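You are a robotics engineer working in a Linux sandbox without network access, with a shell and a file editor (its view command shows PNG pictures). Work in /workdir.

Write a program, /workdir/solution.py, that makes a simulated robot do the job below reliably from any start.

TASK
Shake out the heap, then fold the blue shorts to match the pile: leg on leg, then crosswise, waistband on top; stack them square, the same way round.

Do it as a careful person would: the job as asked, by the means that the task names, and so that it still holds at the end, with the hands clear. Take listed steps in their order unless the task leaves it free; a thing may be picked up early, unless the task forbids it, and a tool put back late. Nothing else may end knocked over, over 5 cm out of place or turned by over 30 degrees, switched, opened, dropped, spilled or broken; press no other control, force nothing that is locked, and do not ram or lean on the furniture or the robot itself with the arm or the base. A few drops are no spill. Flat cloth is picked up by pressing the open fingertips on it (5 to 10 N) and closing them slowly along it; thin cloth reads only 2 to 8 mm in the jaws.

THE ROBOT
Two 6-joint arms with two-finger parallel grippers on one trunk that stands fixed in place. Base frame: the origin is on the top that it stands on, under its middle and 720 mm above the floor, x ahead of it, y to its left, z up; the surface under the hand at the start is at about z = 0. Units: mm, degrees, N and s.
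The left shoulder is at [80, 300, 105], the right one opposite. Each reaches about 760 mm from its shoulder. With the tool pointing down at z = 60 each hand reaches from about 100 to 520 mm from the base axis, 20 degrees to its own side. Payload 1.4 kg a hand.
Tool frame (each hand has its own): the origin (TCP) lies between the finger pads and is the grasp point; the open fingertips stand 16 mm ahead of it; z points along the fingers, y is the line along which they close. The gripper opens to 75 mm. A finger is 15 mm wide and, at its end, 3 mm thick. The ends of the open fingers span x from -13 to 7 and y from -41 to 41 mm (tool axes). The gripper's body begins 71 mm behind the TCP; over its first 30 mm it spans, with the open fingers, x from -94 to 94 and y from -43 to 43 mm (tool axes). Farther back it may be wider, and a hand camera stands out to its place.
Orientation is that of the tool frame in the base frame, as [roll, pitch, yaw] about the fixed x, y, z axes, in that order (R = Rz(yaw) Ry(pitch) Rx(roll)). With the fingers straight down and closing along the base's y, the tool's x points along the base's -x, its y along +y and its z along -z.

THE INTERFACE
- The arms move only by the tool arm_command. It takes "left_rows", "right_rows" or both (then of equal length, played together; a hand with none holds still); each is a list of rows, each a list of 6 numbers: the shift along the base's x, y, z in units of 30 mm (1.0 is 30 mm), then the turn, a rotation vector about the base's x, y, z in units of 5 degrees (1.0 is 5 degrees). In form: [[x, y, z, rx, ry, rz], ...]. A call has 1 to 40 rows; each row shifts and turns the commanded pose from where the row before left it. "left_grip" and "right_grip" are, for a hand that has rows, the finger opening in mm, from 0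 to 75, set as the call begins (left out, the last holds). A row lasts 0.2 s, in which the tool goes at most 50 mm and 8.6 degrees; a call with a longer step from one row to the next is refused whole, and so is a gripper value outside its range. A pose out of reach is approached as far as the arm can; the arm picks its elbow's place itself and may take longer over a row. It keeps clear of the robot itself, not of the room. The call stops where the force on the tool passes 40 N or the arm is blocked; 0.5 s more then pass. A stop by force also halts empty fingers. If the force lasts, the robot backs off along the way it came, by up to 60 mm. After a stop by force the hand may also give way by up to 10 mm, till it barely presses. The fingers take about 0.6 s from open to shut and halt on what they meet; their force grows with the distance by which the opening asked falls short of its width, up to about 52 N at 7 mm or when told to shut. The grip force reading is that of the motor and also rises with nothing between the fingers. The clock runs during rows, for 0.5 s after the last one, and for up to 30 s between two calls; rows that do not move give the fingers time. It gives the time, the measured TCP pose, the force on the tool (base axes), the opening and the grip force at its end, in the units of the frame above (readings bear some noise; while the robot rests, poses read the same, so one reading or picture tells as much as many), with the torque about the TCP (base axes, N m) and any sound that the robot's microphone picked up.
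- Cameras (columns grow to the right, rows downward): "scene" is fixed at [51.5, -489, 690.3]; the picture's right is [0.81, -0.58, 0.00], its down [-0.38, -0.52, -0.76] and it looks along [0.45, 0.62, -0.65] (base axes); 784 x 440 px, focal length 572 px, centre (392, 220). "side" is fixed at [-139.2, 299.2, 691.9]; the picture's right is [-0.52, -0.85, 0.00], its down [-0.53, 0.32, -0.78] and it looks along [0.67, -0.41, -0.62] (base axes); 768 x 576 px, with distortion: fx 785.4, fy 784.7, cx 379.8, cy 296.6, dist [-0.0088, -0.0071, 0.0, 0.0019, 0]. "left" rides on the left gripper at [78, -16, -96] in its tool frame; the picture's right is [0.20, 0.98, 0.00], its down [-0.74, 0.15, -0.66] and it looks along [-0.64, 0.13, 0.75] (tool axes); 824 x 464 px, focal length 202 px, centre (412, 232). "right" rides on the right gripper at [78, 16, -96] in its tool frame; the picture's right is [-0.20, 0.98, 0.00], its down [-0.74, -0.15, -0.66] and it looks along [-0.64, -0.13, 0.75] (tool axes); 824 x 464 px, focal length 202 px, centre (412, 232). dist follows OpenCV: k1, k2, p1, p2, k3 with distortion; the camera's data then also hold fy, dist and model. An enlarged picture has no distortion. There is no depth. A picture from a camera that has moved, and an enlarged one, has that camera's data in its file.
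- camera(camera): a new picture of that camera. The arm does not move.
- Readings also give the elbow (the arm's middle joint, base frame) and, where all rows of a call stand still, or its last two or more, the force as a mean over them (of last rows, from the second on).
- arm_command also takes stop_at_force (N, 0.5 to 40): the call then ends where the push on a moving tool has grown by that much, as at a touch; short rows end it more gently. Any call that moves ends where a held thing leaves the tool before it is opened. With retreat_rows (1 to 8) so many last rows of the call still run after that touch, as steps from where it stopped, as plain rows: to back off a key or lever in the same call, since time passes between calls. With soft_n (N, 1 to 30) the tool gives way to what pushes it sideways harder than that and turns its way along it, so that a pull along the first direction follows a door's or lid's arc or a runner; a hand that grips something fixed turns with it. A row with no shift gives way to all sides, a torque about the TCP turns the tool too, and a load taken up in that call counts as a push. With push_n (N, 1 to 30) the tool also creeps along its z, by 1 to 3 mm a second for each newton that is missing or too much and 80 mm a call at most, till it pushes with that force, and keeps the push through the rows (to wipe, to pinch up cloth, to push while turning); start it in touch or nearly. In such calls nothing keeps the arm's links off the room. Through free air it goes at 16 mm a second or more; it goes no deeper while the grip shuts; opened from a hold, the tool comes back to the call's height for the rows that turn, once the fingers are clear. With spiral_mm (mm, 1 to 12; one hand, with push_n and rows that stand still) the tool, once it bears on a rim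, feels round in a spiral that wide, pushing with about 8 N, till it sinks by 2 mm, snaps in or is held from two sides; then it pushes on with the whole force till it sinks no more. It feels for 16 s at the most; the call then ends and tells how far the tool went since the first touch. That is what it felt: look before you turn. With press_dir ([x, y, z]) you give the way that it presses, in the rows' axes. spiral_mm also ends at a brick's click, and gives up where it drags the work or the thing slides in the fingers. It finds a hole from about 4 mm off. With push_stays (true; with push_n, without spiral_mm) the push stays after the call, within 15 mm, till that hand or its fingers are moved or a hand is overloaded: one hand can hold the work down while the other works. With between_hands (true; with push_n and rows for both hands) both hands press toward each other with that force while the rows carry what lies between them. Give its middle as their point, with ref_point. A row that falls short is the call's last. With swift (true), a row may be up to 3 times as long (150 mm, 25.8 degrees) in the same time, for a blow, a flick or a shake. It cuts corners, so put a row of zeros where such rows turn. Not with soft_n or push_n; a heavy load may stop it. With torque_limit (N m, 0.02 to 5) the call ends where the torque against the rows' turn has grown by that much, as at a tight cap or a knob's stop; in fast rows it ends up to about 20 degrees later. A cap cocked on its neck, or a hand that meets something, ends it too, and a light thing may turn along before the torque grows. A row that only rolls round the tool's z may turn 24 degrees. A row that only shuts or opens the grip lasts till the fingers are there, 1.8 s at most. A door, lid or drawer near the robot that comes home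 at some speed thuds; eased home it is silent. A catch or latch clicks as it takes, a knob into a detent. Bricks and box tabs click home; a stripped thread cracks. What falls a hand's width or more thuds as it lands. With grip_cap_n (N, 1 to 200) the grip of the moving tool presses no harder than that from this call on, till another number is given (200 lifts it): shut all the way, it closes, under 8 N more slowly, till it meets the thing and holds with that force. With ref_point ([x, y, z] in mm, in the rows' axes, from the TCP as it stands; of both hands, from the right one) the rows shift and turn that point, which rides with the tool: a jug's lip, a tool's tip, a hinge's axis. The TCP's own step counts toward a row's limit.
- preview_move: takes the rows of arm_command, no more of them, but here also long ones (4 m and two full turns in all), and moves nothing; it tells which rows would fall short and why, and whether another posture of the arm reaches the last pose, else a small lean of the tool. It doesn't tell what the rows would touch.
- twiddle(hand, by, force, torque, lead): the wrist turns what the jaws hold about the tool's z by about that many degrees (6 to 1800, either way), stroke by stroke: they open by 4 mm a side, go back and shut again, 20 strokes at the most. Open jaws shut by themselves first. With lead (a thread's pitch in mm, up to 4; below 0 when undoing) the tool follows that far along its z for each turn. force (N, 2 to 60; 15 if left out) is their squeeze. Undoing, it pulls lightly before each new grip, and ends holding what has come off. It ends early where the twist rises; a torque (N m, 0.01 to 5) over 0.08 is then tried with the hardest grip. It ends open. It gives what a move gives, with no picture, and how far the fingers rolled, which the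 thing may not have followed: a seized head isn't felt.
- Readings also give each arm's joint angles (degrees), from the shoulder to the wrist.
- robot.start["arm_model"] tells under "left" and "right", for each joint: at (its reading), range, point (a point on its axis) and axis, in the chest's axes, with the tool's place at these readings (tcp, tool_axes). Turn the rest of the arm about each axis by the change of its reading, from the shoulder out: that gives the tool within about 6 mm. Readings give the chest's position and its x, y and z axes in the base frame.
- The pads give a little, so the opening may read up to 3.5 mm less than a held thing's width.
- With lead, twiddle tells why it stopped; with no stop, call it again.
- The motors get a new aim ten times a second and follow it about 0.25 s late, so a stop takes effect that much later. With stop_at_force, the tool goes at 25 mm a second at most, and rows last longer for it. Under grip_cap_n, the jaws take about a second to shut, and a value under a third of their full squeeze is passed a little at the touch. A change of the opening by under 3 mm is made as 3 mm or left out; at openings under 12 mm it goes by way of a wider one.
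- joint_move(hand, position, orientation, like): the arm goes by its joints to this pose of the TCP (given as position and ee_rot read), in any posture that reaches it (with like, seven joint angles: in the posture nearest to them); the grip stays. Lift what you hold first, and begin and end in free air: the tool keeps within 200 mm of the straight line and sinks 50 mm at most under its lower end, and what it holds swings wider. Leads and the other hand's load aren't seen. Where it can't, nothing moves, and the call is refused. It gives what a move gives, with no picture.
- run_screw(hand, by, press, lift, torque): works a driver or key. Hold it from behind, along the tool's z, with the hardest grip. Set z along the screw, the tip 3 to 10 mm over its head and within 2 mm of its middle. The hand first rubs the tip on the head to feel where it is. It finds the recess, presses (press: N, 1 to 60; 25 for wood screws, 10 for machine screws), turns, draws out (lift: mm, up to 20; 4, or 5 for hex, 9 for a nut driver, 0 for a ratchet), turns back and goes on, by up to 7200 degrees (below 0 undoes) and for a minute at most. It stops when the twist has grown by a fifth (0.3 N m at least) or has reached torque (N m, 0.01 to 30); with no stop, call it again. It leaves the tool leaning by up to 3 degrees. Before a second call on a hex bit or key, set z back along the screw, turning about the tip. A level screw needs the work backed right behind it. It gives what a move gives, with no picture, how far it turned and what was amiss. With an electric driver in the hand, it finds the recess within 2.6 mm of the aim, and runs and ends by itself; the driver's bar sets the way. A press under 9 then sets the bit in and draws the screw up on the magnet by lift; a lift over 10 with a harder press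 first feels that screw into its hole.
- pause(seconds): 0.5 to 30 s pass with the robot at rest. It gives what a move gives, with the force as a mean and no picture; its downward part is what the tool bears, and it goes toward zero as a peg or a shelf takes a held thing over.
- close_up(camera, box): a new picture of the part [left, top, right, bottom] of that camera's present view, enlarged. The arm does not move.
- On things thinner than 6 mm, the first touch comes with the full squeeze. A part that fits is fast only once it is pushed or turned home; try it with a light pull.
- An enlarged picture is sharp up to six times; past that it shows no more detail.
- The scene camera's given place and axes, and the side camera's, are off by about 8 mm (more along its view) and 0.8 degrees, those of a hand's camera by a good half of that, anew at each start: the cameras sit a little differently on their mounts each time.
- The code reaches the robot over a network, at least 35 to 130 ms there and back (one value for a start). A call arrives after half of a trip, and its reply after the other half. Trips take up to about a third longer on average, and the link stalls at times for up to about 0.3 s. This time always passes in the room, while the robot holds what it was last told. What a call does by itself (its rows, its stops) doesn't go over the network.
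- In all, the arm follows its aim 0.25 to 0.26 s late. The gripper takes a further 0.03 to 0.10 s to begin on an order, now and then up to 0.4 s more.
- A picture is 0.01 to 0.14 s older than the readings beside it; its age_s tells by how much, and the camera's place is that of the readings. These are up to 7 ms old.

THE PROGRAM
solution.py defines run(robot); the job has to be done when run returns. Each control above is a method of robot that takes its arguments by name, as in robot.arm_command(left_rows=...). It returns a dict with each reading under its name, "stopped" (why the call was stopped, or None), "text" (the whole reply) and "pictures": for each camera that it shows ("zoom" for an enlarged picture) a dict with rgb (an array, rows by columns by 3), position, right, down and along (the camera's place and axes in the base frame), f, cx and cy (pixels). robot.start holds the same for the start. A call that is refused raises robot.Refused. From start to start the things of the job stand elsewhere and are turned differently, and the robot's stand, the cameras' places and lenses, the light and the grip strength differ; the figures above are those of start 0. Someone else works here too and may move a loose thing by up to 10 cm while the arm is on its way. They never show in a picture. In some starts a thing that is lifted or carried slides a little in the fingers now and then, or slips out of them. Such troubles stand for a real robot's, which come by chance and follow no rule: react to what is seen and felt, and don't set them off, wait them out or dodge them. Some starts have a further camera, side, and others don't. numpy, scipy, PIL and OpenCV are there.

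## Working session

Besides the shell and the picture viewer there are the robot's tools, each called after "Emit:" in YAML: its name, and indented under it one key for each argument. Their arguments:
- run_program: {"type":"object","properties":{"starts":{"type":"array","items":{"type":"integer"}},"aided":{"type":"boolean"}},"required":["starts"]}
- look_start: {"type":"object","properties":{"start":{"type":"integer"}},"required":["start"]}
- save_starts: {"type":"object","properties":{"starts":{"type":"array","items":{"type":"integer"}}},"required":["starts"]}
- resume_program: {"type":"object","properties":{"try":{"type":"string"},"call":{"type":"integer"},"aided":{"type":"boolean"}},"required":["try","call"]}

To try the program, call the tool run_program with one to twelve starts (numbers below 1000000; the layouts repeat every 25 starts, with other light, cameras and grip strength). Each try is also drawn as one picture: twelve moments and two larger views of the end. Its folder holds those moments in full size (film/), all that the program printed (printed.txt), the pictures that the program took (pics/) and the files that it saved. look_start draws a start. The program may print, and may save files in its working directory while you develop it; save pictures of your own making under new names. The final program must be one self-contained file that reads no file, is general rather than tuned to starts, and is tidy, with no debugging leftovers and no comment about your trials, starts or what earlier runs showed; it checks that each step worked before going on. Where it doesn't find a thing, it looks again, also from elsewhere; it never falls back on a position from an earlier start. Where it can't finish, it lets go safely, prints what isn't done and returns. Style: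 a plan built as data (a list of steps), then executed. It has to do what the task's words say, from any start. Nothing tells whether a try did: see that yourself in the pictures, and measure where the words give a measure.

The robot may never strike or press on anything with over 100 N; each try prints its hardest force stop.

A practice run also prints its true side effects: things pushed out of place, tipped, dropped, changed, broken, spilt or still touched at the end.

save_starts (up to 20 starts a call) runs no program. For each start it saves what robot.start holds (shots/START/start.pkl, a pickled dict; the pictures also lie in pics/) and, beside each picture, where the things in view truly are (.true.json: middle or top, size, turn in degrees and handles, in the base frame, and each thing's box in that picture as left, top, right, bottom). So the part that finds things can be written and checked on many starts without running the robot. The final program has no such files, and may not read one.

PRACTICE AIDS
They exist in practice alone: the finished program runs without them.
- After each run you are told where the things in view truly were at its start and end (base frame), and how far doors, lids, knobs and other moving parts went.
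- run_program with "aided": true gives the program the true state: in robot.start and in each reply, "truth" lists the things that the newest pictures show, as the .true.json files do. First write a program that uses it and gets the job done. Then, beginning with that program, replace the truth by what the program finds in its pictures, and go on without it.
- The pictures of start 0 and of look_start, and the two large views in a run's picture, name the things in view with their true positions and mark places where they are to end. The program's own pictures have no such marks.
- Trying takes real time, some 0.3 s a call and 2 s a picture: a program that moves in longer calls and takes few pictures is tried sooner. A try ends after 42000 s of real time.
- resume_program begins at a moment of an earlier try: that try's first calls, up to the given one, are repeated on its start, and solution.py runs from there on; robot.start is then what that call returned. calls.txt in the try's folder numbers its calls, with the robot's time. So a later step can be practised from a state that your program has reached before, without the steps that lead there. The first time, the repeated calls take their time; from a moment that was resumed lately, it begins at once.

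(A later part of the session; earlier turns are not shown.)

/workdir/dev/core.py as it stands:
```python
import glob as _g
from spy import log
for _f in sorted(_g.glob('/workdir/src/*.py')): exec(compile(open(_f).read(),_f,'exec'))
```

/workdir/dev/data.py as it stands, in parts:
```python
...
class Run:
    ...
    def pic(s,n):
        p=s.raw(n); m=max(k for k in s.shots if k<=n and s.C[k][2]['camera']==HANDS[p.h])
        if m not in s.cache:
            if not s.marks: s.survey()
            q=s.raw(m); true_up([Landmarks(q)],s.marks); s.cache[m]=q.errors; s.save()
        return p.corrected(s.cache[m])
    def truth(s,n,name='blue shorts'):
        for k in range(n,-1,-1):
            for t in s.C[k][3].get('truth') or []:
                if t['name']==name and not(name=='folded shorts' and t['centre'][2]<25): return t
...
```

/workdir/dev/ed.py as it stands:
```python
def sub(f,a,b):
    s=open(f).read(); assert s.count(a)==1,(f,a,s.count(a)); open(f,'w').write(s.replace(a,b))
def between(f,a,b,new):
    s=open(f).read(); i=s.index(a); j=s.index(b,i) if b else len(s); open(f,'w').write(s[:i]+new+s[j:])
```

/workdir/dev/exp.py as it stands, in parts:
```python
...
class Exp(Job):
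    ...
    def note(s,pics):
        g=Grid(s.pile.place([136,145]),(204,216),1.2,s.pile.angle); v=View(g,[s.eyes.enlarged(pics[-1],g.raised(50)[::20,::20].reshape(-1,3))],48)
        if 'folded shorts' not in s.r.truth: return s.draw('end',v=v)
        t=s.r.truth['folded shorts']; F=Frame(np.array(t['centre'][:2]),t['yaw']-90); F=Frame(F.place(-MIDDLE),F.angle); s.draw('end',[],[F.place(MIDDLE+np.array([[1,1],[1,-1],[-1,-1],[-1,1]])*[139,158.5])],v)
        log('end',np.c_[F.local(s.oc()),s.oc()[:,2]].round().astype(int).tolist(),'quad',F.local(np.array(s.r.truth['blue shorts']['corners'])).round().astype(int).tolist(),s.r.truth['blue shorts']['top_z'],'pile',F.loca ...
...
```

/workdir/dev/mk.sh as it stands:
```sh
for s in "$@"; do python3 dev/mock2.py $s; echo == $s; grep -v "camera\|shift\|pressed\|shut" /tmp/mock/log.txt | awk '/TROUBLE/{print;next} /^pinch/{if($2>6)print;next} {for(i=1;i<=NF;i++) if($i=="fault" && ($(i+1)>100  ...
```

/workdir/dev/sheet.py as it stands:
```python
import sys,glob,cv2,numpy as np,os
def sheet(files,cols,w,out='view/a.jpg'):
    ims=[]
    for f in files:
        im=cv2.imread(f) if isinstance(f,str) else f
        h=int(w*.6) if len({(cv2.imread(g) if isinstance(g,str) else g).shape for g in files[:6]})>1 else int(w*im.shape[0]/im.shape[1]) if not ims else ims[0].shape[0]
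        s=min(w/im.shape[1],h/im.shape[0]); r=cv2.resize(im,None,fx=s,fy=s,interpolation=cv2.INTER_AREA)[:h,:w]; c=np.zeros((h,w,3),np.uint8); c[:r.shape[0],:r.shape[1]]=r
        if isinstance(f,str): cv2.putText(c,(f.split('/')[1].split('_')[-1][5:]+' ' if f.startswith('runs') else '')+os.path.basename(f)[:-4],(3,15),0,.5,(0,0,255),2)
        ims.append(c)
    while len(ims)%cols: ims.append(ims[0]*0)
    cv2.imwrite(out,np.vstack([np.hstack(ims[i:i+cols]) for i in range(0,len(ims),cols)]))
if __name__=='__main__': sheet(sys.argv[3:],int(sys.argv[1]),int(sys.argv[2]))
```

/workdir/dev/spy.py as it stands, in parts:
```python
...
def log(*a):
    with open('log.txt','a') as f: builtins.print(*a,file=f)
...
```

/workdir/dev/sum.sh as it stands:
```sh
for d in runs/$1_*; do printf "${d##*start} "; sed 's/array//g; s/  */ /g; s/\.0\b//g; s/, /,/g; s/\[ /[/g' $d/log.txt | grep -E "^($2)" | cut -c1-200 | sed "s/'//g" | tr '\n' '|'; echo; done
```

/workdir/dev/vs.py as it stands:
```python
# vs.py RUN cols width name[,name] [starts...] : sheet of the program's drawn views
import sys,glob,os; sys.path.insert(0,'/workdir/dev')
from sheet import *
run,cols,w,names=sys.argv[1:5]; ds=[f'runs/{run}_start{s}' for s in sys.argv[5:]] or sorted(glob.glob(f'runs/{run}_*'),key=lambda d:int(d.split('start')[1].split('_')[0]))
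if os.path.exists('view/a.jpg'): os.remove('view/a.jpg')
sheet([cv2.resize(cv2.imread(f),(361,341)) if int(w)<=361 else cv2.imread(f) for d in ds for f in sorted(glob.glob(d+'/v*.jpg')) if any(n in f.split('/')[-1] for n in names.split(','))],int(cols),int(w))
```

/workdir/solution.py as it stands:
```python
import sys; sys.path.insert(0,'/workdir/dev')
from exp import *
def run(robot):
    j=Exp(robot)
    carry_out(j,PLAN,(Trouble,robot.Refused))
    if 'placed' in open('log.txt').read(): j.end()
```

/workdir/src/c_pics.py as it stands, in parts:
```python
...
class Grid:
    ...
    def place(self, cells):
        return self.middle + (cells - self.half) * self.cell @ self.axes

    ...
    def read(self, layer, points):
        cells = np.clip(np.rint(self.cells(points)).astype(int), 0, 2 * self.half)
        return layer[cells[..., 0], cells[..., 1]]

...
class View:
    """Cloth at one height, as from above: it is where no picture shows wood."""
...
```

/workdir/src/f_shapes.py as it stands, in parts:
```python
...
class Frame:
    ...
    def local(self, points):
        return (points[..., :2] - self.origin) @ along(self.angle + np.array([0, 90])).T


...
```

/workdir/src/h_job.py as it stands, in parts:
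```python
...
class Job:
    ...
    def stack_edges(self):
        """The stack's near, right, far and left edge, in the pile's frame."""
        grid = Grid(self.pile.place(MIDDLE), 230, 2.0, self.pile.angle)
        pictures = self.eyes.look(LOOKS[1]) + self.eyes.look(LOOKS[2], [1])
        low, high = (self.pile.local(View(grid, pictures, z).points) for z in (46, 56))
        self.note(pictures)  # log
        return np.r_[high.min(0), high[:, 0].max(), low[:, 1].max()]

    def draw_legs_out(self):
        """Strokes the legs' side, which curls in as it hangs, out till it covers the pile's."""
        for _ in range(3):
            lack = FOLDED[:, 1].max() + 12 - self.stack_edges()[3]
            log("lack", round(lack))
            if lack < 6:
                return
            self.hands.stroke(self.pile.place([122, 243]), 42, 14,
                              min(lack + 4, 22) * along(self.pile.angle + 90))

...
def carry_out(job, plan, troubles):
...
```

```bash
cd /workdir && cat > dev/wrapper.py <<'E'
import sys; sys.path.insert(0,'/workdir/dev')
from exp import *
def run(robot):
    carry_out(Exp(robot),PLAN,(Trouble,robot.Refused))
E
cp dev/wrapper.py solution.py; sh dev/mk.sh 5 2>&1 | tail -4 | cut -c1-200; python3 - <<'E'
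import sys; sys.path.insert(0,'/workdir/dev')
import os; os.makedirs('/tmp/t',exist_ok=True); os.chdir('/tmp/t')
from exp import *
print([s.name for s in PLAN])
E
cat dev/data.py
```

```text
The shorts lie folded on the pile.
== 5
pinch 6.2 [[-55.0, -16.0, 145.0, 33.0, -21.0, -49.0], [52.0, 66.0, 30.0, 60.0, 21.0, 39.0]] {0: (array([220., 135.,   0.]), 0, -3), 1: (array([453., 134.,   0.]), 0, 8)}
pinch 11.3 [[-29.0, 32.0, 90.0, 35.0, -11.0, -24.0], [67.0, 26.0, 100.0, 36.0, 30.0, 59.0]] {0: (array([475.,  91.,   0.]), 0, -3), 1: (array([277.,  65.,   0.]), 0, 4)}
['find the pile and the heap', 'shake out the heap', 'spread the shorts by their waistband', 'lay the legs side by side', 'fold leg on leg', 'see where the pile is', 'fold crosswise onto the pile', "draw the legs out to the pile's edge", 'smooth the shorts', 'have the stack square']
import sys,os,time; sys.path.insert(0,'/workdir/dev')
from tops import *; from core import *
np.set_printoptions(suppress=True,precision=1,linewidth=200)
class Run:
    def __init__(s,run,start):
        s.d=f'/workdir/runs/{run}_start{start}'; s.C=calls(s.d); s.start=start; s.marks=None; s.cache=pickle.load(open(s.d+'/errs.pkl','rb')) if os.path.exists(s.d+'/errs.pkl') else {}
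        s.shots=[n for n,c in s.C.items() if c[1]=='camera' and c[2]['camera'] in HANDS]; s.zooms=[n for n,c in s.C.items() if c[1]=='close_up']; s.ref=[k for k in s.shots if k<(s.zooms or [99])[0]]
    def q(s,n):
        r=[c[3] for k,c in s.C.items() if k<=n and 'left_joint angles' in c[3]][-1]; a=np.array([r[h+'_joint angles'] for h in HANDS]); return (np.delete(a,2,1)-[0,0,0,0,90,0])*[[-1,1,1,1,-1,-1],[1]*6]
    def raw0(s,n): return Picture(load(s.C[n][4]),HANDS.index(s.C[n][2]['camera']),s.q(n),s.q(0))
    def errors(s):
        if 'E' not in s.cache: s.survey()
        return s.cache['E']
    def body(s,n): return Body(s.q(0),s.errors()[:,:6])(s.q(n))
    def raw(s,n): p=s.raw0(n); return p.corrected(s.errors()[p.h].copy())
    def hovers(s):
        out=[]; import re
        for l in open(s.d+'/log.txt'):
            if l.startswith('pinch'): pts={int(h):np.array(eval(p))[:2] for h,p in re.findall(r'(\d): \(array\((\[.*?\])',l)}
            if ' camera ' in l: n=int(l.split()[0][1:])
            if l.startswith('shift'): h=int(l.split()[1]); out.append((n,h,pts[h],l.strip()[8:]))
        return out
    def save(s): pickle.dump(s.cache,open(s.d+'/errs.pkl','wb'))
    def survey(s):
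        P=[s.raw0(n) for n in s.ref]; E=np.zeros((2,12)); E[:,6:9]=[mount_error(P[h::2]) for h in(0,1)]; s.marks=[Landmarks(p.corrected(E[p.h].copy())) for p in P]
        if 'E' in s.cache:
            for n,p in zip(s.ref,P): p.corrected(s.cache[n])
        else: s.cache['E']=E+true_up(s.marks,lasting=LASTING); s.cache.update({n:p.errors for n,p in zip(s.ref,P)}); s.save()
    def pic(s,n):
        p=s.raw(n); m=max(k for k in s.shots if k<=n and s.C[k][2]['camera']==HANDS[p.h])
        if m not in s.cache:
            if not s.marks: s.survey()
            q=s.raw(m); true_up([Landmarks(q)],s.marks); s.cache[m]=q.errors; s.save()
        return p.corrected(s.cache[m])
    def truth(s,n,name='blue shorts'):
        for k in range(n,-1,-1):
            for t in s.C[k][3].get('truth') or []:
                if t['name']==name and not(name=='folded shorts' and t['centre'][2]<25): return t
def show(g,rgb): return np.ascontiguousarray(rgb[::-1,::-1,::-1])
def px(g,p): return (2*g.half-g.cells(p))[...,::-1].round().astype(np.int32)
def mark(im,g,p,t,col=(0,0,255)): x,y=px(g,p); cv2.circle(im,(int(x),int(y)),2,col,-1); cv2.putText(im,t,(int(x)+3,int(y)),0,.6,col,2)
def poly(im,g,P,col=(0,255,255),closed=True): cv2.polylines(im,[px(g,np.array(P))],closed,col,1)
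def rect(t): return np.array(t['centre'][:2])+np.array([[1,1],[1,-1],[-1,-1],[-1,1]])*t['size'][:2]/2@spin(2,t['yaw'])[:2,:2].T
def label(im,t): cv2.putText(im,t,(5,22),0,.7,(0,0,0),4); cv2.putText(im,t,(5,22),0,.7,(0,255,255),2); return im

def saved(run,start,name):
    """the views that the program drew"""
    R=Run(run,start); out=[]
    for f in sorted(glob.glob(f'{R.d}/v*_{name}*.pkl')):
        n,mid,half,z,poses=pickle.load(open(f,'rb'))[:5]; pics=[R.raw(k) for k in [k for k in R.zooms if k<=n][-len(poses):]]
        for p,c in zip(pics,poses): p.place,p.axes=c
        t=R.truth(7,'folded shorts'); g=Grid(mid,half,2.); v=View(g,pics,z,grown(filled(g,Frame(Frame(np.array(t['centre'][:2]),t['yaw']-90).place([-136,-145]),t['yaw']-90).place(FOLDED)),12)&(z<20)); v.n=n; v.R=R; out.append(v)
    return out
```

```bash
cd /workdir && cat > dev/t.py <<'E'
import sys; sys.path.insert(0,'/workdir/dev')
from data import *
import exp,types
os.makedirs('/tmp/t',exist_ok=True); os.chdir('/tmp/t'); open('log.txt','w')
for st in (301,302,316):
    R=Run('035',st); L=open(R.d+'/log.txt').read().split('\n'); i=[k for k,l in enumerate(L) if l.startswith('edges')][0]
    ns=[int(l.split()[0][1:]) for l in L[:i] if ' camera ' in l][-3:]; P=[R.pic(n) for n in ns]
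    j=exp.Exp.__new__(exp.Exp); j.k=0; t=R.truth(7,'folded shorts'); j.r=types.SimpleNamespace(truth={'folded shorts':t,'blue shorts':R.truth(ns[-1])},n=1)
    j.pile=Frame(Frame(np.array(t['centre'][:2]),t['yaw']-90).place([-136,-145]),t['yaw']-90)
    it=iter([P[:2],P[2:]]); j.eyes=types.SimpleNamespace(look=lambda *a:next(it),enlarged=lambda p,b:p)
    print(st,j.stack_edges())
print(open('log.txt').read())
E
python3 dev/t.py
```

```text
301 [  0.  -7. 284. 289.]
302 [ -6. -13. 282. 305.]
316 [ -4. -19. 272. 297.]
end [[63, 264, 44], [122, 257, 45], [8, 176, 60], [16, 189, 51], [16, 9, 53]] quad [[275, 250], [64, 278], [12, 6], [275, 5]] 91.0 pile [0. 0.] 0 [329.0, -240.0]
end [[92, 296, 44], [117, 267, 44], [13, 169, 76], [47, 145, 43], [10, 15, 58]] quad [[94, 308], [10, 7], [244, -4], [283, 255]] 89.0 pile [0. 0.] 0 [357.0, -284.0]
end [[35, 206, 53], [105, 287, 48], [-2, 168, 58], [31, 144, 53], [4, -4, 70]] quad [[270, 257], [105, 289], [4, -7], [246, -15]] 88.0 pile [0. 0.] 0 [394.0, -256.0]
```

```bash
cd /workdir && python3 - <<'E'
import sys; sys.path.insert(0,'dev')
from ed import *
f='src/h_job.py'
between(f,"        low, high = (self.pile","    def draw_legs_out",'''        cloth = self.pile.local(View(grid, pictures, 52).points)
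        self.note(pictures)  # log
        return np.r_[cloth.min(0), cloth.max(0)]

''')
sub(f,"if lack < 6:","if lack < 5:")
E
python3 dev/t.py | head -3; sh dev/mk.sh 7 2>&1 | tail -4 | cut -c1-160; grep placed /tmp/mock/log.txt
```

```text
301 [ -0.  -7. 284. 283.]
302 [ -4. -15. 284. 305.]
316 [ -6. -21. 274. 293.]
The shorts lie folded on the pile.
== 7
pinch 14.6 [[-39.0, 43.0, 69.0, 53.0, -10.0, -36.0], [62.0, 11.0, 119.0, 37.0, 22.0, 58.0]] {0: (array([439.,   6.,   0.]), 0, -1), 1: (array([243., -20.,   0.]
placed 10 [[213.0, 216.0], [223.0, 23.0]] [66. 66.]
```

Emit:
run_program:
  starts: [350,351,352,354,355,357,358,359,360,361,363,388]
  aided: true

```text
start 350: the program ran to its end; ended at 290 s after 183 calls; force stops 0; side effects: none; picture: runs/036_start350/film.png
truly, at the start (base frame, mm): blue shorts middle [412.0, 127.0, 34.0], its own corners (two of the hem, then the upper outer ends) [[454.0, 108.0, 1.0], [472.0, 237.0, 1.0], [370.0, 257.0, 5.0], [314.0, 117.0, 2.0]], the middle of its top edge [407.0, 205.0, 1.0], 18% lying open; folded shorts middle [438.0, -299.0, 34.0], turned 93.0 degrees; folded shorts middle [457.0, -297.0, 18.0], turned 91.0 degrees; clothes board middle [443.0, -302.0, 5.0], turned 92.0 degrees
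truly, at the end (base frame, mm): blue shorts middle [453.0, -316.0, 54.0], its own corners (two of the hem, then the upper outer ends) [[381.0, -153.0, 55.0], [412.0, -183.0, 44.0], [312.0, -272.0, 52.0], [334.0, -268.0, 47.0]], the middle of its top edge [310.0, -442.0, 58.0], 29% lying open; table gas stove middle [80.0, -720.0, 50.0], turned -90.0 degrees; folded shorts middle [439.0, -299.0, 34.0], turned 93.0 degrees; folded shorts middle [458.0, -297.0, 18.0], turned 91.0 degrees; clothes board middle [443.0, -302.0, 5.0], turned 92.0 degrees; clay pot middle [450.0, -780.0, 43.0], turned 90.0 degrees
The shorts lie folded on the pile.

start 351: the program ran to its end; ended at 280 s after 166 calls; force stops 0; side effects: none; picture: runs/036_start351/film.png
truly, at the start (base frame, mm): blue shorts middle [326.0, 227.0, 34.0], its own corners (two of the hem, then the upper outer ends) [[363.0, 198.0, 1.0], [409.0, 320.0, 1.0], [314.0, 362.0, 5.0], [229.0, 239.0, 2.0]], the middle of its top edge [339.0, 304.0, 1.0], 18% lying open; folded shorts middle [329.0, -240.0, 34.0], turned 92.0 degrees; folded shorts middle [348.0, -238.0, 18.0], turned 90.0 degrees; clothes board middle [333.0, -244.0, 5.0], turned 91.0 degrees; clay pot middle [350.0, -680.0, 43.0], turned 90.0 degrees
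truly, at the end (base frame, mm): blue shorts middle [342.0, -254.0, 54.0], its own corners (two of the hem, then the upper outer ends) [[242.0, -142.0, 44.0], [303.0, -116.0, 44.0], [194.0, -200.0, 54.0], [211.0, -207.0, 45.0]], the middle of its top edge [197.0, -351.0, 58.0], 28% lying open; clay pot middle [350.0, -680.0, 43.0], turned 90.0 degrees; folded shorts middle [329.0, -240.0, 34.0], turned 92.0 degrees; table gas stove middle [-20.0, -620.0, 50.0], turned -90.0 degrees; folded shorts middle [348.0, -238.0, 18.0], turned 90.0 degrees; clothes board middle [333.0, -244.0, 5.0], turned 91.0 degrees
truly, parts that move: table gas stove cartridge cover turns from 0 (shut) to 110 (open) degrees: -0 at the start, -0 to -0 on the way, -0 at the end
The shorts lie folded on the pile.

start 352: the program ran to its end; ended at 124 s after 70 calls; force stops 0; side effects: none; picture: runs/036_start352/film.png
truly, at the start (base frame, mm): blue shorts middle [334.0, 230.0, 34.0], its own corners (two of the hem, then the upper outer ends) [[379.0, 217.0, 1.0], [376.0, 347.0, 1.0], [272.0, 351.0, 5.0], [239.0, 205.0, 2.0]], the middle of its top edge [317.0, 306.0, 1.0], 18% lying open; folded shorts middle [357.0, -284.0, 34.0], turned 90.0 degrees; folded shorts middle [376.0, -281.0, 18.0], turned 88.0 degrees; clothes board middle [361.0, -287.0, 5.0], turned 89.0 degrees; clay pot middle [350.0, -680.0, 43.0], turned 90.0 degrees
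truly, at the end (base frame, mm): blue shorts middle [294.0, 68.0, 16.0], its own corners (two of the hem, then the upper outer ends) [[514.0, -67.0, 17.0], [202.0, 436.0, 9.0], [230.0, 62.0, 6.0], [188.0, -186.0, 19.0]], the middle of its top edge [315.0, -67.0, 37.0], 47% lying open; folded shorts middle [357.0, -284.0, 34.0], turned 90.0 degrees; folded shorts middle [376.0, -281.0, 18.0], turned 88.0 degrees; clothes board middle [361.0, -287.0, 5.0], turned 89.0 degrees
Could not spread the shorts by their waistband: the hands did not hold the waistband.
Could not spread the shorts by their waistband: the waistband does not show.
Could not spread the shorts by their waistband: the waistband does not show.
Could not spread the shorts by their waistband: the waistband does not show.
Not done: spread the shorts by their waistband; lay the legs side by side; fold leg on leg; see where the pile is; fold crosswise onto the pile; draw the legs out to the pile's edge; smooth the shorts; have the stack square.

start 354: the program ran to its end; ended at 298 s after 183 calls; force stops 0; side effects: none; picture: runs/036_start354/film.png
truly, at the start (base frame, mm): blue shorts middle [409.0, 94.0, 34.0], its own corners (two of the hem, then the upper outer ends) [[453.0, 77.0, 1.0], [462.0, 207.0, 1.0], [358.0, 220.0, 5.0], [313.0, 77.0, 2.0]], the middle of its top edge [399.0, 171.0, 1.0], 18% lying open; folded shorts middle [433.0, -359.0, 34.0], turned 89.0 degrees; folded shorts middle [453.0, -360.0, 18.0], turned 86.0 degrees; clothes board middle [437.0, -363.0, 5.0], turned 88.0 degrees
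truly, at the end (base frame, mm): blue shorts middle [433.0, -409.0, 57.0], its own corners (two of the hem, then the upper outer ends) [[386.0, -248.0, 44.0], [410.0, -439.0, 43.0], [333.0, -344.0, 54.0], [301.0, -307.0, 59.0]], the middle of its top edge [272.0, -485.0, 44.0], 28% lying open; folded shorts middle [434.0, -359.0, 34.0], turned 89.0 degrees; folded shorts middle [454.0, -360.0, 18.0], turned 86.0 degrees; clothes board middle [437.0, -363.0, 5.0], turned 88.0 degrees; table gas stove middle [80.0, -720.0, 50.0], turned -90.0 degrees; clay pot middle [450.0, -780.0, 43.0], turned 90.0 degrees
Could not have the stack square: an edge of the shorts lies 27 mm from the pile's.
Not done: have the stack square.

start 355: the program ran to its end; ended at 284 s after 166 calls; force stops 0; side effects: none; picture: runs/036_start355/film.png
truly, at the start (base frame, mm): blue shorts middle [441.0, 187.0, 34.0], its own corners (two of the hem, then the upper outer ends) [[485.0, 170.0, 1.0], [494.0, 299.0, 1.0], [391.0, 313.0, 5.0], [344.0, 171.0, 2.0]], the middle of its top edge [432.0, 264.0, 1.0], 18% lying open; folded shorts middle [404.0, -276.0, 34.0], turned 93.0 degrees; folded shorts middle [423.0, -274.0, 18.0], turned 90.0 degrees; clothes board middle [408.0, -280.0, 5.0], turned 92.0 degrees; clay pot middle [400.0, -730.0, 43.0], turned 90.0 degrees
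truly, at the end (base frame, mm): blue shorts middle [422.0, -296.0, 54.0], its own corners (two of the hem, then the upper outer ends) [[346.0, -154.0, 56.0], [378.0, -162.0, 44.0], [272.0, -233.0, 55.0], [312.0, -275.0, 46.0]], the middle of its top edge [279.0, -401.0, 60.0], 29% lying open; clay pot middle [400.0, -730.0, 43.0], turned 90.0 degrees; table gas stove middle [30.0, -670.0, 50.0], turned -90.0 degrees; folded shorts middle [404.0, -276.0, 34.0], turned 93.0 degrees; folded shorts middle [423.0, -274.0, 18.0], turned 90.0 degrees; clothes board middle [408.0, -280.0, 5.0], turned 92.0 degrees
truly, parts that move: table gas stove cartridge cover turns from 0 (shut) to 110 (open) degrees: -0 at the start, -0 to -0 on the way, -0 at the end
The shorts lie folded on the pile.

start 357: the program ran to its end; ended at 271 s after 166 calls; force stops 0; side effects: none; picture: runs/036_start357/film.png
truly, at the start (base frame, mm): blue shorts middle [342.0, 94.0, 34.0], its own corners (two of the hem, then the upper outer ends) [[389.0, 92.0, 1.0], [355.0, 218.0, 1.0], [253.0, 197.0, 5.0], [256.0, 47.0, 2.0]], the middle of its top edge [308.0, 164.0, 1.0], 18% lying open; folded shorts middle [338.0, -361.0, 34.0], turned 94.0 degrees; folded shorts middle [357.0, -360.0, 18.0], turned 91.0 degrees; clothes board middle [342.0, -365.0, 5.0], turned 92.0 degrees
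truly, at the end (base frame, mm): blue shorts middle [350.0, -385.0, 53.0], its own corners (two of the hem, then the upper outer ends) [[254.0, -239.0, 40.0], [319.0, -276.0, 44.0], [205.0, -374.0, 71.0], [213.0, -345.0, 55.0]], the middle of its top edge [216.0, -519.0, 45.0], 30% lying open; folded shorts middle [338.0, -361.0, 34.0], turned 94.0 degrees; folded shorts middle [357.0, -360.0, 18.0], turned 91.0 degrees; clothes board middle [342.0, -365.0, 5.0], turned 92.0 degrees; clay pot middle [350.0, -780.0, 43.0], turned 90.0 degrees
The shorts lie folded on the pile.

start 358: the program ran to its end; ended at 248 s after 150 calls; force stops 0; side effects: none; picture: runs/036_start358/film.png
truly, at the start (base frame, mm): blue shorts middle [417.0, 89.0, 34.0], its own corners (two of the hem, then the upper outer ends) [[463.0, 81.0, 1.0], [446.0, 210.0, 1.0], [342.0, 202.0, 5.0], [325.0, 53.0, 2.0]], the middle of its top edge [391.0, 163.0, 1.0], 18% lying open; folded shorts middle [443.0, -360.0, 34.0], turned 95.0 degrees; folded shorts middle [462.0, -360.0, 18.0], turned 93.0 degrees; clothes board middle [448.0, -363.0, 5.0], turned 94.0 degrees
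truly, at the end (base frame, mm): blue shorts middle [454.0, -373.0, 53.0], its own corners (two of the hem, then the upper outer ends) [[402.0, -214.0, 43.0], [414.0, -241.0, 43.0], [306.0, -353.0, 67.0], [317.0, -302.0, 58.0]], the middle of its top edge [301.0, -483.0, 43.0], 30% lying open; folded shorts middle [443.0, -360.0, 34.0], turned 95.0 degrees; table gas stove middle [80.0, -720.0, 50.0], turned -90.0 degrees; folded shorts middle [462.0, -360.0, 18.0], turned 93.0 degrees; clothes board middle [448.0, -363.0, 5.0], turned 94.0 degrees; clay pot middle [450.0, -780.0, 43.0], turned 90.0 degrees
Could not have the stack square: an edge of the shorts lies 27 mm from the pile's.
Not done: have the stack square.

start 359: the program ran to its end; ended at 282 s after 170 calls; force stops 0; side effects: none; picture: runs/036_start359/film.png
truly, at the start (base frame, mm): blue shorts middle [402.0, 141.0, 34.0], its own corners (two of the hem, then the upper outer ends) [[440.0, 114.0, 1.0], [484.0, 236.0, 1.0], [388.0, 277.0, 5.0], [305.0, 152.0, 2.0]], the middle of its top edge [414.0, 219.0, 1.0], 18% lying open; folded shorts middle [449.0, -299.0, 34.0], turned 91.0 degrees; folded shorts middle [469.0, -296.0, 18.0], turned 88.0 degrees; clothes board middle [453.0, -303.0, 5.0], turned 90.0 degrees
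truly, at the end (base frame, mm): blue shorts middle [458.0, -310.0, 53.0], its own corners (two of the hem, then the upper outer ends) [[377.0, -130.0, 38.0], [435.0, -182.0, 44.0], [317.0, -330.0, 64.0], [338.0, -237.0, 61.0]], the middle of its top edge [334.0, -421.0, 46.0], 31% lying open; table gas stove middle [80.0, -720.0, 50.0], turned -90.0 degrees; folded shorts middle [449.0, -299.0, 34.0], turned 91.0 degrees; folded shorts middle [469.0, -296.0, 18.0], turned 88.0 degrees; clay pot middle [450.0, -780.0, 43.0], turned 90.0 degrees
Could not spread the shorts by their waistband: the hands held only a part of the waistband.
Could not have the stack square: an edge of the shorts lies 25 mm from the pile's.
Not done: have the stack square.

start 360: the program ran to its end; ended at 285 s after 183 calls; force stops 0; side effects: none; picture: runs/036_start360/film.png
truly, at the start (base frame, mm): blue shorts middle [437.0, 148.0, 34.0], its own corners (two of the hem, then the upper outer ends) [[476.0, 123.0, 1.0], [512.0, 248.0, 1.0], [414.0, 283.0, 5.0], [339.0, 153.0, 2.0]], the middle of its top edge [443.0, 226.0, 1.0], 18% lying open; folded shorts middle [450.0, -295.0, 34.0], turned 93.0 degrees; folded shorts middle [469.0, -293.0, 18.0], turned 90.0 degrees; clothes board middle [454.0, -298.0, 5.0], turned 92.0 degrees
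truly, at the end (base frame, mm): blue shorts middle [456.0, -318.0, 53.0], its own corners (two of the hem, then the upper outer ends) [[377.0, -172.0, 53.0], [420.0, -184.0, 44.0], [329.0, -278.0, 66.0], [304.0, -269.0, 44.0]], the middle of its top edge [316.0, -431.0, 60.0], 29% lying open; table gas stove middle [80.0, -720.0, 50.0], turned -90.0 degrees; folded shorts middle [450.0, -295.0, 34.0], turned 93.0 degrees; folded shorts middle [469.0, -293.0, 18.0], turned 90.0 degrees; clothes board middle [454.0, -298.0, 5.0], turned 92.0 degrees; clay pot middle [450.0, -780.0, 43.0], turned 90.0 degrees
The shorts lie folded on the pile.

start 361: the program ran to its end; ended at 297 s after 184 calls; force stops 0; side effects: none; picture: runs/036_start361/film.png
truly, at the start (base frame, mm): blue shorts middle [462.0, 167.0, 34.0], its own corners (two of the hem, then the upper outer ends) [[508.0, 167.0, 1.0], [471.0, 292.0, 1.0], [369.0, 267.0, 5.0], [377.0, 117.0, 2.0]], the middle of its top edge [425.0, 236.0, 1.0], 18% lying open; folded shorts middle [388.0, -271.0, 34.0], turned 94.0 degrees; folded shorts middle [407.0, -270.0, 18.0], turned 91.0 degrees; clothes board middle [393.0, -274.0, 5.0], turned 93.0 degrees; clay pot middle [400.0, -730.0, 43.0], turned 90.0 degrees
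truly, at the end (base frame, mm): blue shorts middle [401.0, -286.0, 53.0], its own corners (two of the hem, then the upper outer ends) [[326.0, -136.0, 43.0], [332.0, -169.0, 43.0], [260.0, -262.0, 80.0], [274.0, -221.0, 46.0]], the middle of its top edge [257.0, -403.0, 46.0], 30% lying open; clay pot middle [400.0, -730.0, 43.0], turned 90.0 degrees; folded shorts middle [388.0, -271.0, 34.0], turned 94.0 degrees; folded shorts middle [407.0, -270.0, 18.0], turned 91.0 degrees; table gas stove middle [30.0, -670.0, 50.0], turned -90.0 degrees; clothes board middle [393.0, -274.0, 5.0], turned 93.0 degrees
The shorts lie folded on the pile.

start 363: the program ran to its end; ended at 39 s after 32 calls; force stops 0; side effects: none; picture: runs/036_start363/film.png
truly, at the start (base frame, mm): blue shorts middle [255.0, 246.0, 34.0], its own corners (two of the hem, then the upper outer ends) [[297.0, 265.0, 1.0], [210.0, 362.0, 1.0], [129.0, 297.0, 5.0], [199.0, 165.0, 2.0]], the middle of its top edge [192.0, 292.0, 1.0], 18% lying open; folded shorts middle [510.0, -101.0, 34.0], turned 138.0 degrees; folded shorts middle [522.0, -87.0, 18.0], turned 136.0 degrees; clothes board middle [515.0, -100.0, 5.0], turned 137.0 degrees; table gas stove middle [566.0, -665.0, 50.0], turned -45.0 degrees
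truly, at the end (base frame, mm): blue shorts middle [246.0, 42.0, 29.0], its own corners (two of the hem, then the upper outer ends) [[284.0, 90.0, 1.0], [143.0, 142.0, 2.0], [103.0, 55.0, 5.0], [203.0, -64.0, 3.0]], the middle of its top edge [168.0, 71.0, 3.0], 19% lying open; folded shorts middle [510.0, -101.0, 34.0], turned 138.0 degrees; folded shorts middle [522.0, -87.0, 18.0], turned 136.0 degrees
truly, parts that move: table gas stove knob turns from 0 (shut) to 150 (open) degrees: 0 at the start, 0 to 0 on the way, 0 at the end
Could not spread the shorts by their waistband: the cloth is out of reach.
Could not spread the shorts by their waistband: the cloth is out of reach.
Could not spread the shorts by their waistband: the cloth is out of reach.
Could not spread the shorts by their waistband: the cloth is out of reach.
Not done: spread the shorts by their waistband; lay the legs side by side; fold leg on leg; see where the pile is; fold crosswise onto the pile; draw the legs out to the pile's edge; smooth the shorts; have the stack square.

start 388: the program ran to its end; ended at 41 s after 32 calls; force stops 0; side effects: none; picture: runs/036_start388/film.png
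truly, at the start (base frame, mm): blue shorts middle [255.0, 246.0, 34.0], its own corners (two of the hem, then the upper outer ends) [[297.0, 265.0, 1.0], [210.0, 362.0, 1.0], [129.0, 297.0, 5.0], [199.0, 165.0, 2.0]], the middle of its top edge [192.0, 292.0, 1.0], 18% lying open; folded shorts middle [510.0, -101.0, 34.0], turned 138.0 degrees; folded shorts middle [522.0, -87.0, 18.0], turned 136.0 degrees; clothes board middle [515.0, -100.0, 5.0], turned 137.0 degrees; table gas stove middle [566.0, -665.0, 50.0], turned -45.0 degrees
truly, at the end (base frame, mm): blue shorts middle [245.0, 43.0, 29.0], its own corners (two of the hem, then the upper outer ends) [[282.0, 95.0, 1.0], [134.0, 131.0, 2.0], [101.0, 43.0, 3.0], [203.0, -63.0, 3.0]], the middle of its top edge [164.0, 62.0, 3.0], 19% lying open; folded shorts middle [510.0, -101.0, 34.0], turned 138.0 degrees; folded shorts middle [522.0, -87.0, 18.0], turned 136.0 degrees
truly, parts that move: table gas stove knob turns from 0 (shut) to 150 (open) degrees: 0 at the start, 0 to 0 on the way, 0 at the end
Could not spread the shorts by their waistband: the cloth is out of reach.
Could not spread the shorts by their waistband: the cloth is out of reach.
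Could not spread the shorts by their waistband: the cloth is out of reach.
Could not spread the shorts by their waistband: the cloth is out of reach.
Not done: spread the shorts by their waistband; lay the legs side by side; fold leg on leg; see where the pile is; fold crosswise onto the pile; draw the legs out to the pile's edge; smooth the shorts; have the stack square.
```

```bash
cd /workdir; sh dev/sum.sh 036 "span|overlap|grips|placed|lack|pressed at|drawn|end|edges|TROUBLE" | cut -c1-1300; python3 dev/vs.py 036 8 240 end
```

```text
350 span 290 245|span 382 345|span 382 344|span 356|overlap 0.9093233674272226|grips [[250,249],[228,45]] 200 200|span 205 [-73. 36. 30. 70. -49. -115.] [57. 81. 5.]|placed 10 [[242,233],[228,38]] [68. 69.]|end [[88,294,54],[117,260,43],[11,179,56],[32,182,48],[0,9,58]] quad [[273,255],[88,294],[0,9],[252,1]] 86 pile [0. 4.] -1 [439,-299]|lack 5|pressed at [([0.,-0.,4.])]|drawn to [([0.,-7.,4.])]|end [[86,294,55],[116,261,44],[11,179,55],[32,182,48],[0,9,58]] quad [[272,256],[86,294],[0,9],[252,1]] 85 pile [0. 4.] -1 [439,-299]|lack 5|pressed at [([-1.,-1.,3.])]|drawn to [([-1.,-9.,3.])]|end [[86,294,55],[115,262,44],[11,179,55],[32,182,48],[0,9,58]] quad [[272,256],[86,294],[0,9],[252,1]] 85 pile [0. 4.] -1 [439,-299]|lack 5|pressed at [([-2.,-0.,4.])]|drawn to [([-2.,-8.,3.])]|pressed at [([2.,-0.,2.])]|pressed at [([2.,-4.,0.])]|pressed at [([-0.,-3.,1.])]|end [[86,294,55],[115,262,44],[11,179,52],[33,181,47],[0,9,58]] quad [[274,257],[86,294],[-3,13],[256,-2]] 79 pile [0. 4.] -1 [439,-299]|edges [-10. -23. 278. 293.] [-10. -23. 10. 7.]|
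351 span 290 231|span 354 317|span 354 317|span 363|overlap 0.9248206022399571|grips [[246,236],[228,59]] 173 174|span 183 [-75. 22. 39. 85. -29. -115.] [76. 63. -11.]|placed 10 [[238,223],[226,51]] [68. 66.]|end [[52,246,44],[114,270,44],[2,186,61],[19,182,45],[0,38,57]] quad [[274,254],[52,260],[-4,27],[255,11]] 95 pile [5. 0.] 0 [329,-240]|lack 23|pressed at [([-1.,0.,6.])]|drawn to [([-2.,-20.,5.])]|end [[52,246,44],[114,270,44],[2,186,60],[19,182,45],[1,38,57]] quad [[274,256],[52,260],[-4,28],[255,11]] 96 pile [5. 0.] 0 [329,-240]|lack 23|pressed at [([1.,-1.,6.])]|drawn to [([0.,-20.,6.])]|end [[52,246,44],[114,270,44],[2,187,60],[19,182,45],[1,38,58]] quad [[274,256],[52,260],[-4,28],[255,11]] 96 pile [5. 0.] 0 [329,-240]|lack 23|pressed at [([1.,-0.,6.])]|drawn to [([1.,-20.,6.])]|pressed at [([2.,-1.,3.])]|pressed at [([2.,2.,4.])]|pressed at [([-1.,-2.,8.])]|end [[52,246,44],[114,270,44],[2,190,54],[19,182,45],[0,39,58]] quad [[277,258],[52,260],[-4,29],[269,19]] 87 pile [5. 0.] 0 [329,-240]|edges [-8. -5. 280. 275.] [-8. -5. 12. -11.]|
352 span 290 253|span 586 581|span 586 573|TROUBLE spread the shorts by their waistband the hands did not hold the waistband|TROUBLE spread the shorts by their waistband the waistband does not show|TROUBLE spread the shorts by their waistband the waistband does not show|TROUBLE spread the shorts by their waistband the waistband does not show|
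354 span 290 244|span 403 350|span 403 356|span 360|overlap 0.8822947250354634|grips [[242,243],[232,47]] 191 196|span 205 [-71. 40. 30. 55. -35. -115.] [69. 70. -13.]|placed 10 [[237,228],[231,40]] [66. 66.]|end [[88,253,44],[113,65,43],[33,155,62],[7,194,60],[-23,17,43]] quad [[86,266],[-25,13],[247,-8],[265,238]] 98 pile [0. -10.] 0 [434,-359]|lack 9|pressed at [([-2.,-2.,2.])]|drawn to [([-3.,-14.,2.])]|end [[87,254,44],[113,65,43],[33,155,62],[7,195,59],[-23,17,43]] quad [[85,267],[-25,13],[247,-8],[263,241]] 98 pile [0. -10.] 0 [434,-359]|lack 11|pressed at [([-4.,-1.,1.])]|drawn to [([-4.,-13.,1.])]|end [[86,255,44],[113,65,43],[33,155,61],[7,195,59],[-23,17,43]] quad [[83,268],[-25,13],[247,-8],[263,241]] 98 pile [0. -10.] 0 [434,-359]|lack 11|pressed at [([-0.,0.,1.])]|drawn to [([-1.,-12.,1.])]|pressed at [([2.,-2.,3.])]|pressed at [([1.,1.,1.])]|pressed at [([-3.,-1.,2.])]|end [[86,255,44],[113,65,43],[35,158,54],[2,195,59],[-24,16,44]] quad [[83,269],[-25,12],[251,-10],[271,237]] 95 pile [0. -10.] 0 [434,-359]|edges [-26. -27. 268. 287.] [-26. -27. 0. 1.]|TROUBLE have the stack square an edge of the shorts lies 27 mm from the piles|
355 span 290 249|span 377 340|span 377 339|span 375|overlap 0.9111842105263158|grips [[245,238],[225,52]] 182 182|span 185 [-74. 31. 31. 74. -39. -115.] [68. 72. -0.]|placed 10 [[241,220],[224,45]] [69. 68.]|end [[84,268,56],[115,259,45],[9,188,63],[44,150,44],[5,27,60]] quad [[278,254],[84,268],[1,15],[243,-8]] 88 pile [3. 2.] -1 [404,-276]|lack 19|pressed at [([2.,0.,4.])]|drawn to [([1.,-19.,4.])]|end [[84,269,55],[116,260,44],[9,188,63],[44,150,44],[5,27,60]] quad [[277,255],[84,269],[1,15],[243,-8]] 88 pile [3. 2.] -1 [404,-276]|lack 21|pressed at [([-0.,-0.,4.])]|drawn to [([0.,-19.,4.])]|end [[84,269,56],[116,260,44],[9,188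,63],[44,150,44],[5,27,60]] quad [[277,255],[84,269],[1,15],[243,-8]] 88 pile [3. 2.] -1 [404,-276]|lack 21|pressed at [([1.,-0.,4.])]|drawn to [([-0.,-19.,4.])]|pressed at [([1.,1.,2.])]|pressed at [([1.,-5.,1.])]|pressed at [([-2.,-4.,4.])]|end [[84,270,56],[116,260,44],[6,195,55],[44,151,46],[5,27,60]] quad [[84,270],[1,15],[247,-12],[279,256]] 73 pile [3. 2.] -1 [404,-276]|edges [-8. -15. 286. 277.] [-8. -15. 18. -9.]|
357 span 290 248|span 391 349|span 391 351|span 375|overlap 0.9239068710959683|grips [[248,247],[226,40]] 203 199|span 199 [-71. 35. 30. 63. -1. -114.] [80. 34. -47.]|placed 10 [[241,230],[228,34]] [72. 67.]|end [[65,274,41],[123,231,44],[8,135,91],[17,166,59],[3,-4,45]] quad [[261,263],[68,288],[2,-4],[252,-15]] 92 pile [4. -5.] 0 [338,-361]|lack 7|pressed at [([1.,-1.,4.])]|drawn to [([2.,-11.,4.])]|end [[63,273,40],[123,231,44],[7,135,91],[17,166,59],[3,-4,45]] quad [[278,243],[64,287],[2,-4],[252,-14]] 92 pile [4. -5.] 0 [338,-361]|lack 7|pressed at [([-1.,-1.,4.])]|drawn to [([-1.,-10.,4.])]|end [[61,273,41],[123,231,44],[7,135,91],[17,166,59],[3,-4,45]] quad [[278,244],[61,288],[2,-4],[252,-14]] 92 pile [4. -5.] 0 [338,-361]|lack 7|pressed at [([0.,-1.,4.])]|drawn to [([1.,-10.,3.])]|pressed at [([1.,-1.,3.])]|pressed at [([4.,-2.,5.])]|pressed at [([1.,-3.,6.])]|end [[61,273,40],[123,231,44],[2,141,71],[12,170,55],[3,-4,45]] quad [[281,248],[61,288],[2,-4],[255,-16]] 78 pile [4. -5.] 0 [338,-361]|edges [-8. -15. 278. 291.] [-8. -15. 10. 5.]|
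358 span 290 251|span 395 349|span 395 351|span 369|overlap 0.8724061810154525|grips [[251,250],[229,48]] 199 200|span 217 [-70. 41. 30. 54. -36. -115.] [69. 70. -15.]|placed 10 [[243,236],[228,39]] [70. 67.]|end [[108,294,43],[117,266,43],[0,162,73],[17,213,55],[-16,35,43]] quad [[266,269],[107,309],[-17,26],[252,2]] 88 pile [1. -6.] -1 [443,-360]|lack -17|pressed at [([1.,0.,1.])]|pressed at [([0.,-2.,7.])]|pressed at [([-3.,-1.,3.])]|end [[108,294,43],[117,266,43],[0,164,67],[16,214,58],[-16,35,43]] quad [[277,258],[107,309],[-17,26],[254,-5]] 81 pile [1. -6.] -1 [443,-360]|edges [-18. -11. 282. 313.] [-18. -11. 14. 27.]|TROUBLE have the stack square an edge of the shorts lies 27 mm from the piles|
359 span 290 239|span 324 301|TROUBLE spread the shorts by their waistband the hands held only a part of the waistband|span 408 380|span 408 381|span 349|overlap 0.8733369666271279|grips [[254,258],[225,47]] 207 210|span 217 [-72. 35. 30. 69. -49. -114.] [54. 83. 8.]|placed 10 [[244,241],[226,40]] [70. 67.]|end [[67,315,39],[124,262,44],[2,116,64],[25,208,61],[19,25,46]] quad [[65,315],[4,2],[238,-5],[265,274]] 82 pile [2. 3.] -1 [449,-299]|lack -13|pressed at [([-0.,0.,2.])]|pressed at [([-8.,-1.,2.])]|pressed at [([-4.,-1.,6.])]|end [[67,315,38],[124,262,44],[3,116,64],[26,209,61],[19,25,46]] quad [[64,315],[4,2],[240,-7],[264,275]] 80 pile [2. 3.] -1 [449,-299]|edges [-4. -11. 278. 311.] [-4. -11. 10. 25.]|TROUBLE have the stack square an edge of the shorts lies 25 mm from the piles|
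360 span 290 246|span 376 334|span 376 336|span 361|overlap 0.9080773454920624|grips [[250,240],[231,43]] 193 196|span 210 [-73. 37. 30. 66. -53. -115.] [55. 82. 7.]|placed 10 [[243,226],[230,35]] [65. 68.]|end [[69,271,53],[112,257,43],[17,167,71],[-7,178,44],[-5,16,60]] quad [[268,257],[77,278],[-8,7],[241,-12]] 84 pile [2. 1.] -1 [450,-295]|lack 21|pressed at [([-0.,-0.,5.])]|drawn to [([0.,-19.,5.])]|end [[70,272,54],[112,257,44],[17,166,71],[-7,178,44],[-5,16,60]] quad [[269,258],[75,279],[-8,7],[241,-12]] 84 pile [2. 1.] -1 [450,-295]|lack 21|pressed at [([-1.,-0.,4.])]|drawn to [([-0.,-20.,5.])]|end [[70,272,53],[112,257,44],[17,167,70],[-7,178,44],[-5,16,60]] quad [[268,259],[75,279],[-8,8],[241,-12]] 83 pile [2. 1.] -1 [450,-295]|lack 21|pressed at [([-1.,-0.,5.])]|drawn to [([0.,-20.,5.])]|pressed at [([2.,-0.,1.])]|pressed at [([-2.,-5.,3.])]|pressed at [([-2.,-1.,3.])]|end [[70,272,53],[112,257,44],[16,168,66],[-8,179,44],[-5,16,60]] quad [[268,259],[75,280],[-8,8],[243,-14]] 77 pile [2. 1.] -1 [450,-295]|edges [-14. -21. 276. 277.] [-14. -21. 8. -9.]|
361 span 290 245|span 378 343|span 378 344|span 363|overlap 0.9028980679546968|grips [[249,246],[229,46]] 196 199|span 210 [-75. 30. 30. 80. -39. -115.] [69. 71. 1.]|placed 10 [[245,232],[233,38]] [68. 67.]|end [[81,282,44],[89,247,43],[12,161,88],[26,202,51],[-4,22,46]] quad [[270,270],[78,292],[1,13],[262,2]] 93 pile [3. 3.] 0 [388,-271]|lack 5|pressed at [([-2.,-2.,4.])]|drawn to [([-2.,-9.,3.])]|end [[84,284,43],[87,251,43],[11,161,87],[26,202,51],[-4,22,46]] quad [[265,275],[79,294],[1,13],[262,2]] 92 pile [3. 3.] 0 [388,-271]|lack 5|pressed at [([-2.,-1.,4.])]|drawn to [([-2.,-9.,3.])]|end [[84,284,43],[87,251,43],[11,161,87],[26,202,50],[-4,22,46]] quad [[265,275],[80,294],[1,13],[262,2]] 92 pile [3. 3.]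 0 [388,-271]|lack 5|pressed at [([-1.,-1.,4.])]|drawn to [([-0.,-9.,3.])]|pressed at [([3.,0.,4.])]|pressed at [([2.,-3.,1.])]|pressed at [([1.,-2.,2.])]|end [[84,284,43],[87,251,43],[9,163,80],[26,203,46],[-4,22,46]] quad [[265,276],[80,294],[1,13],[267,-1]] 85 pile [3. 3.] 0 [388,-271]|edges [-4. -9. 272. 293.] [-4. -9. 4. 7.]|
363 TROUBLE spread the shorts by their waistband the cloth is out of reach|TROUBLE spread the shorts by their waistband the cloth is out of reach|TROUBLE spread the shorts by their waistband the cloth is out of reach|TROUBLE spread the shorts by their waistband the cloth is out of reach|
388 TROUBLE spread the shorts by their waistband the cloth is out of reach|TROUBLE spread the shorts by their waistband the cloth is out of reach|TROUBLE spread the shorts by their waistband the cloth is out of reach|TROUBLE spread the shorts by their waistband the cloth is out of reach|
```

View /workdir/view/a.jpg

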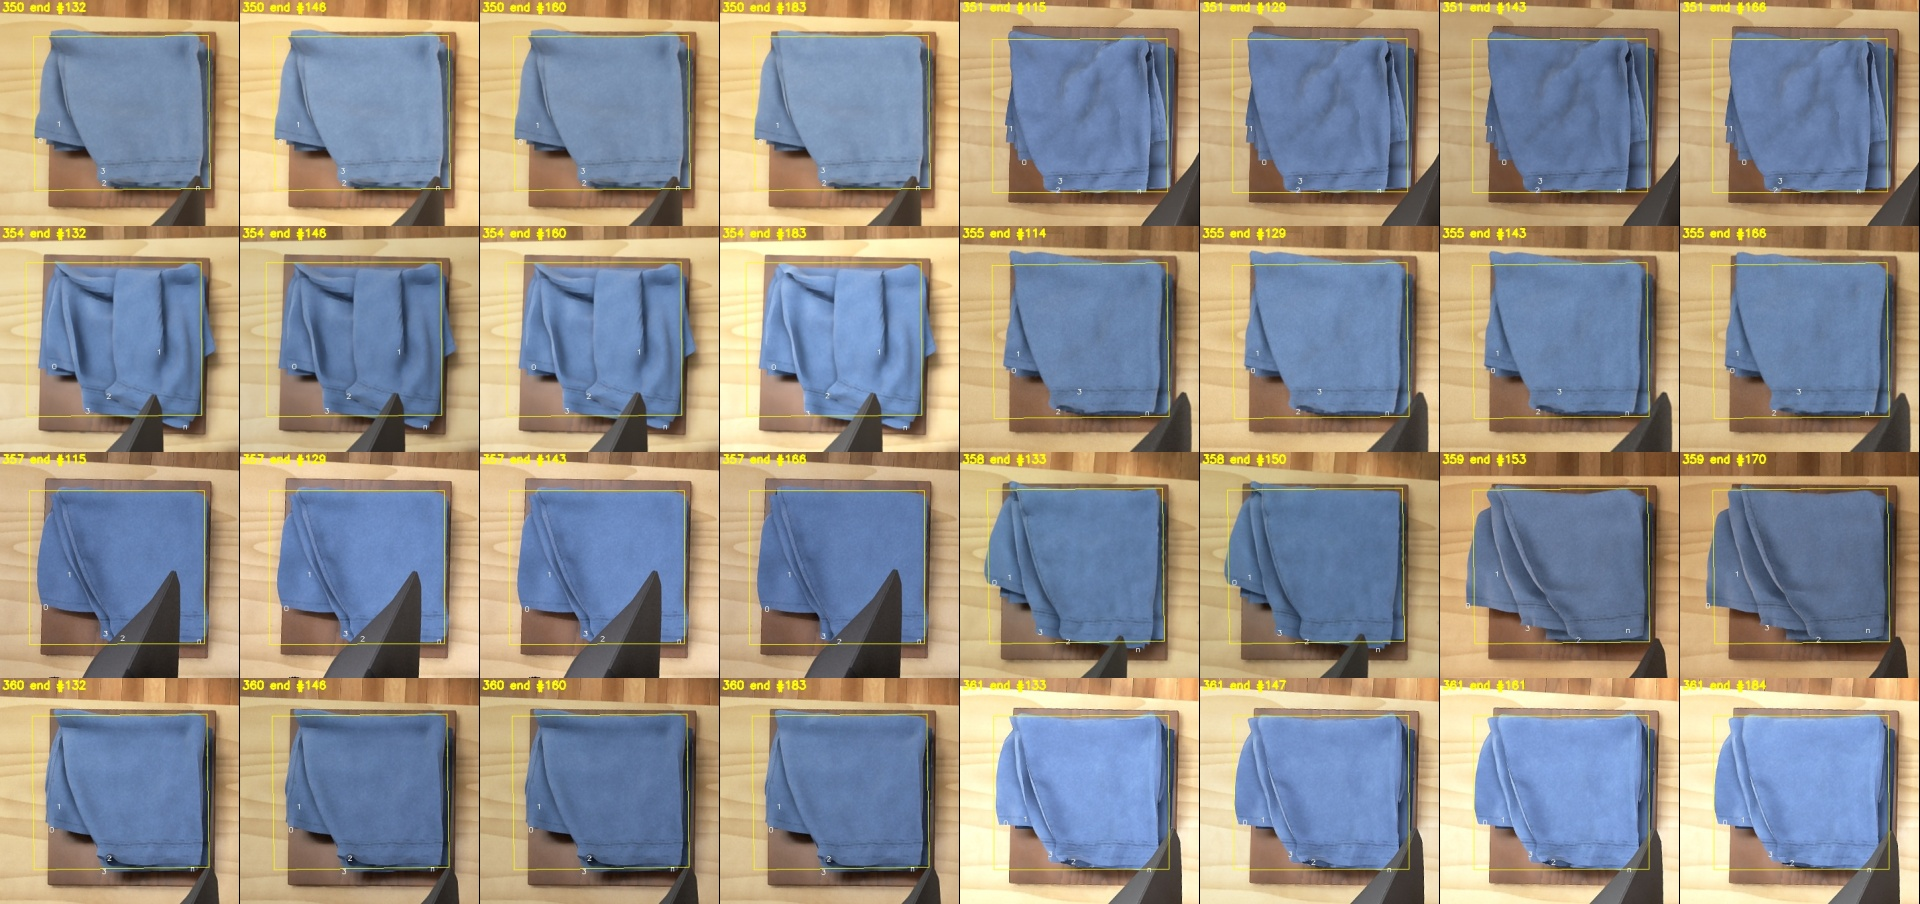

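```bash
cd /workdir && python3 dev/vs.py 036 6 320 heap,first,MI,half 352 354 351 358 359
```

```text
(no output)
```

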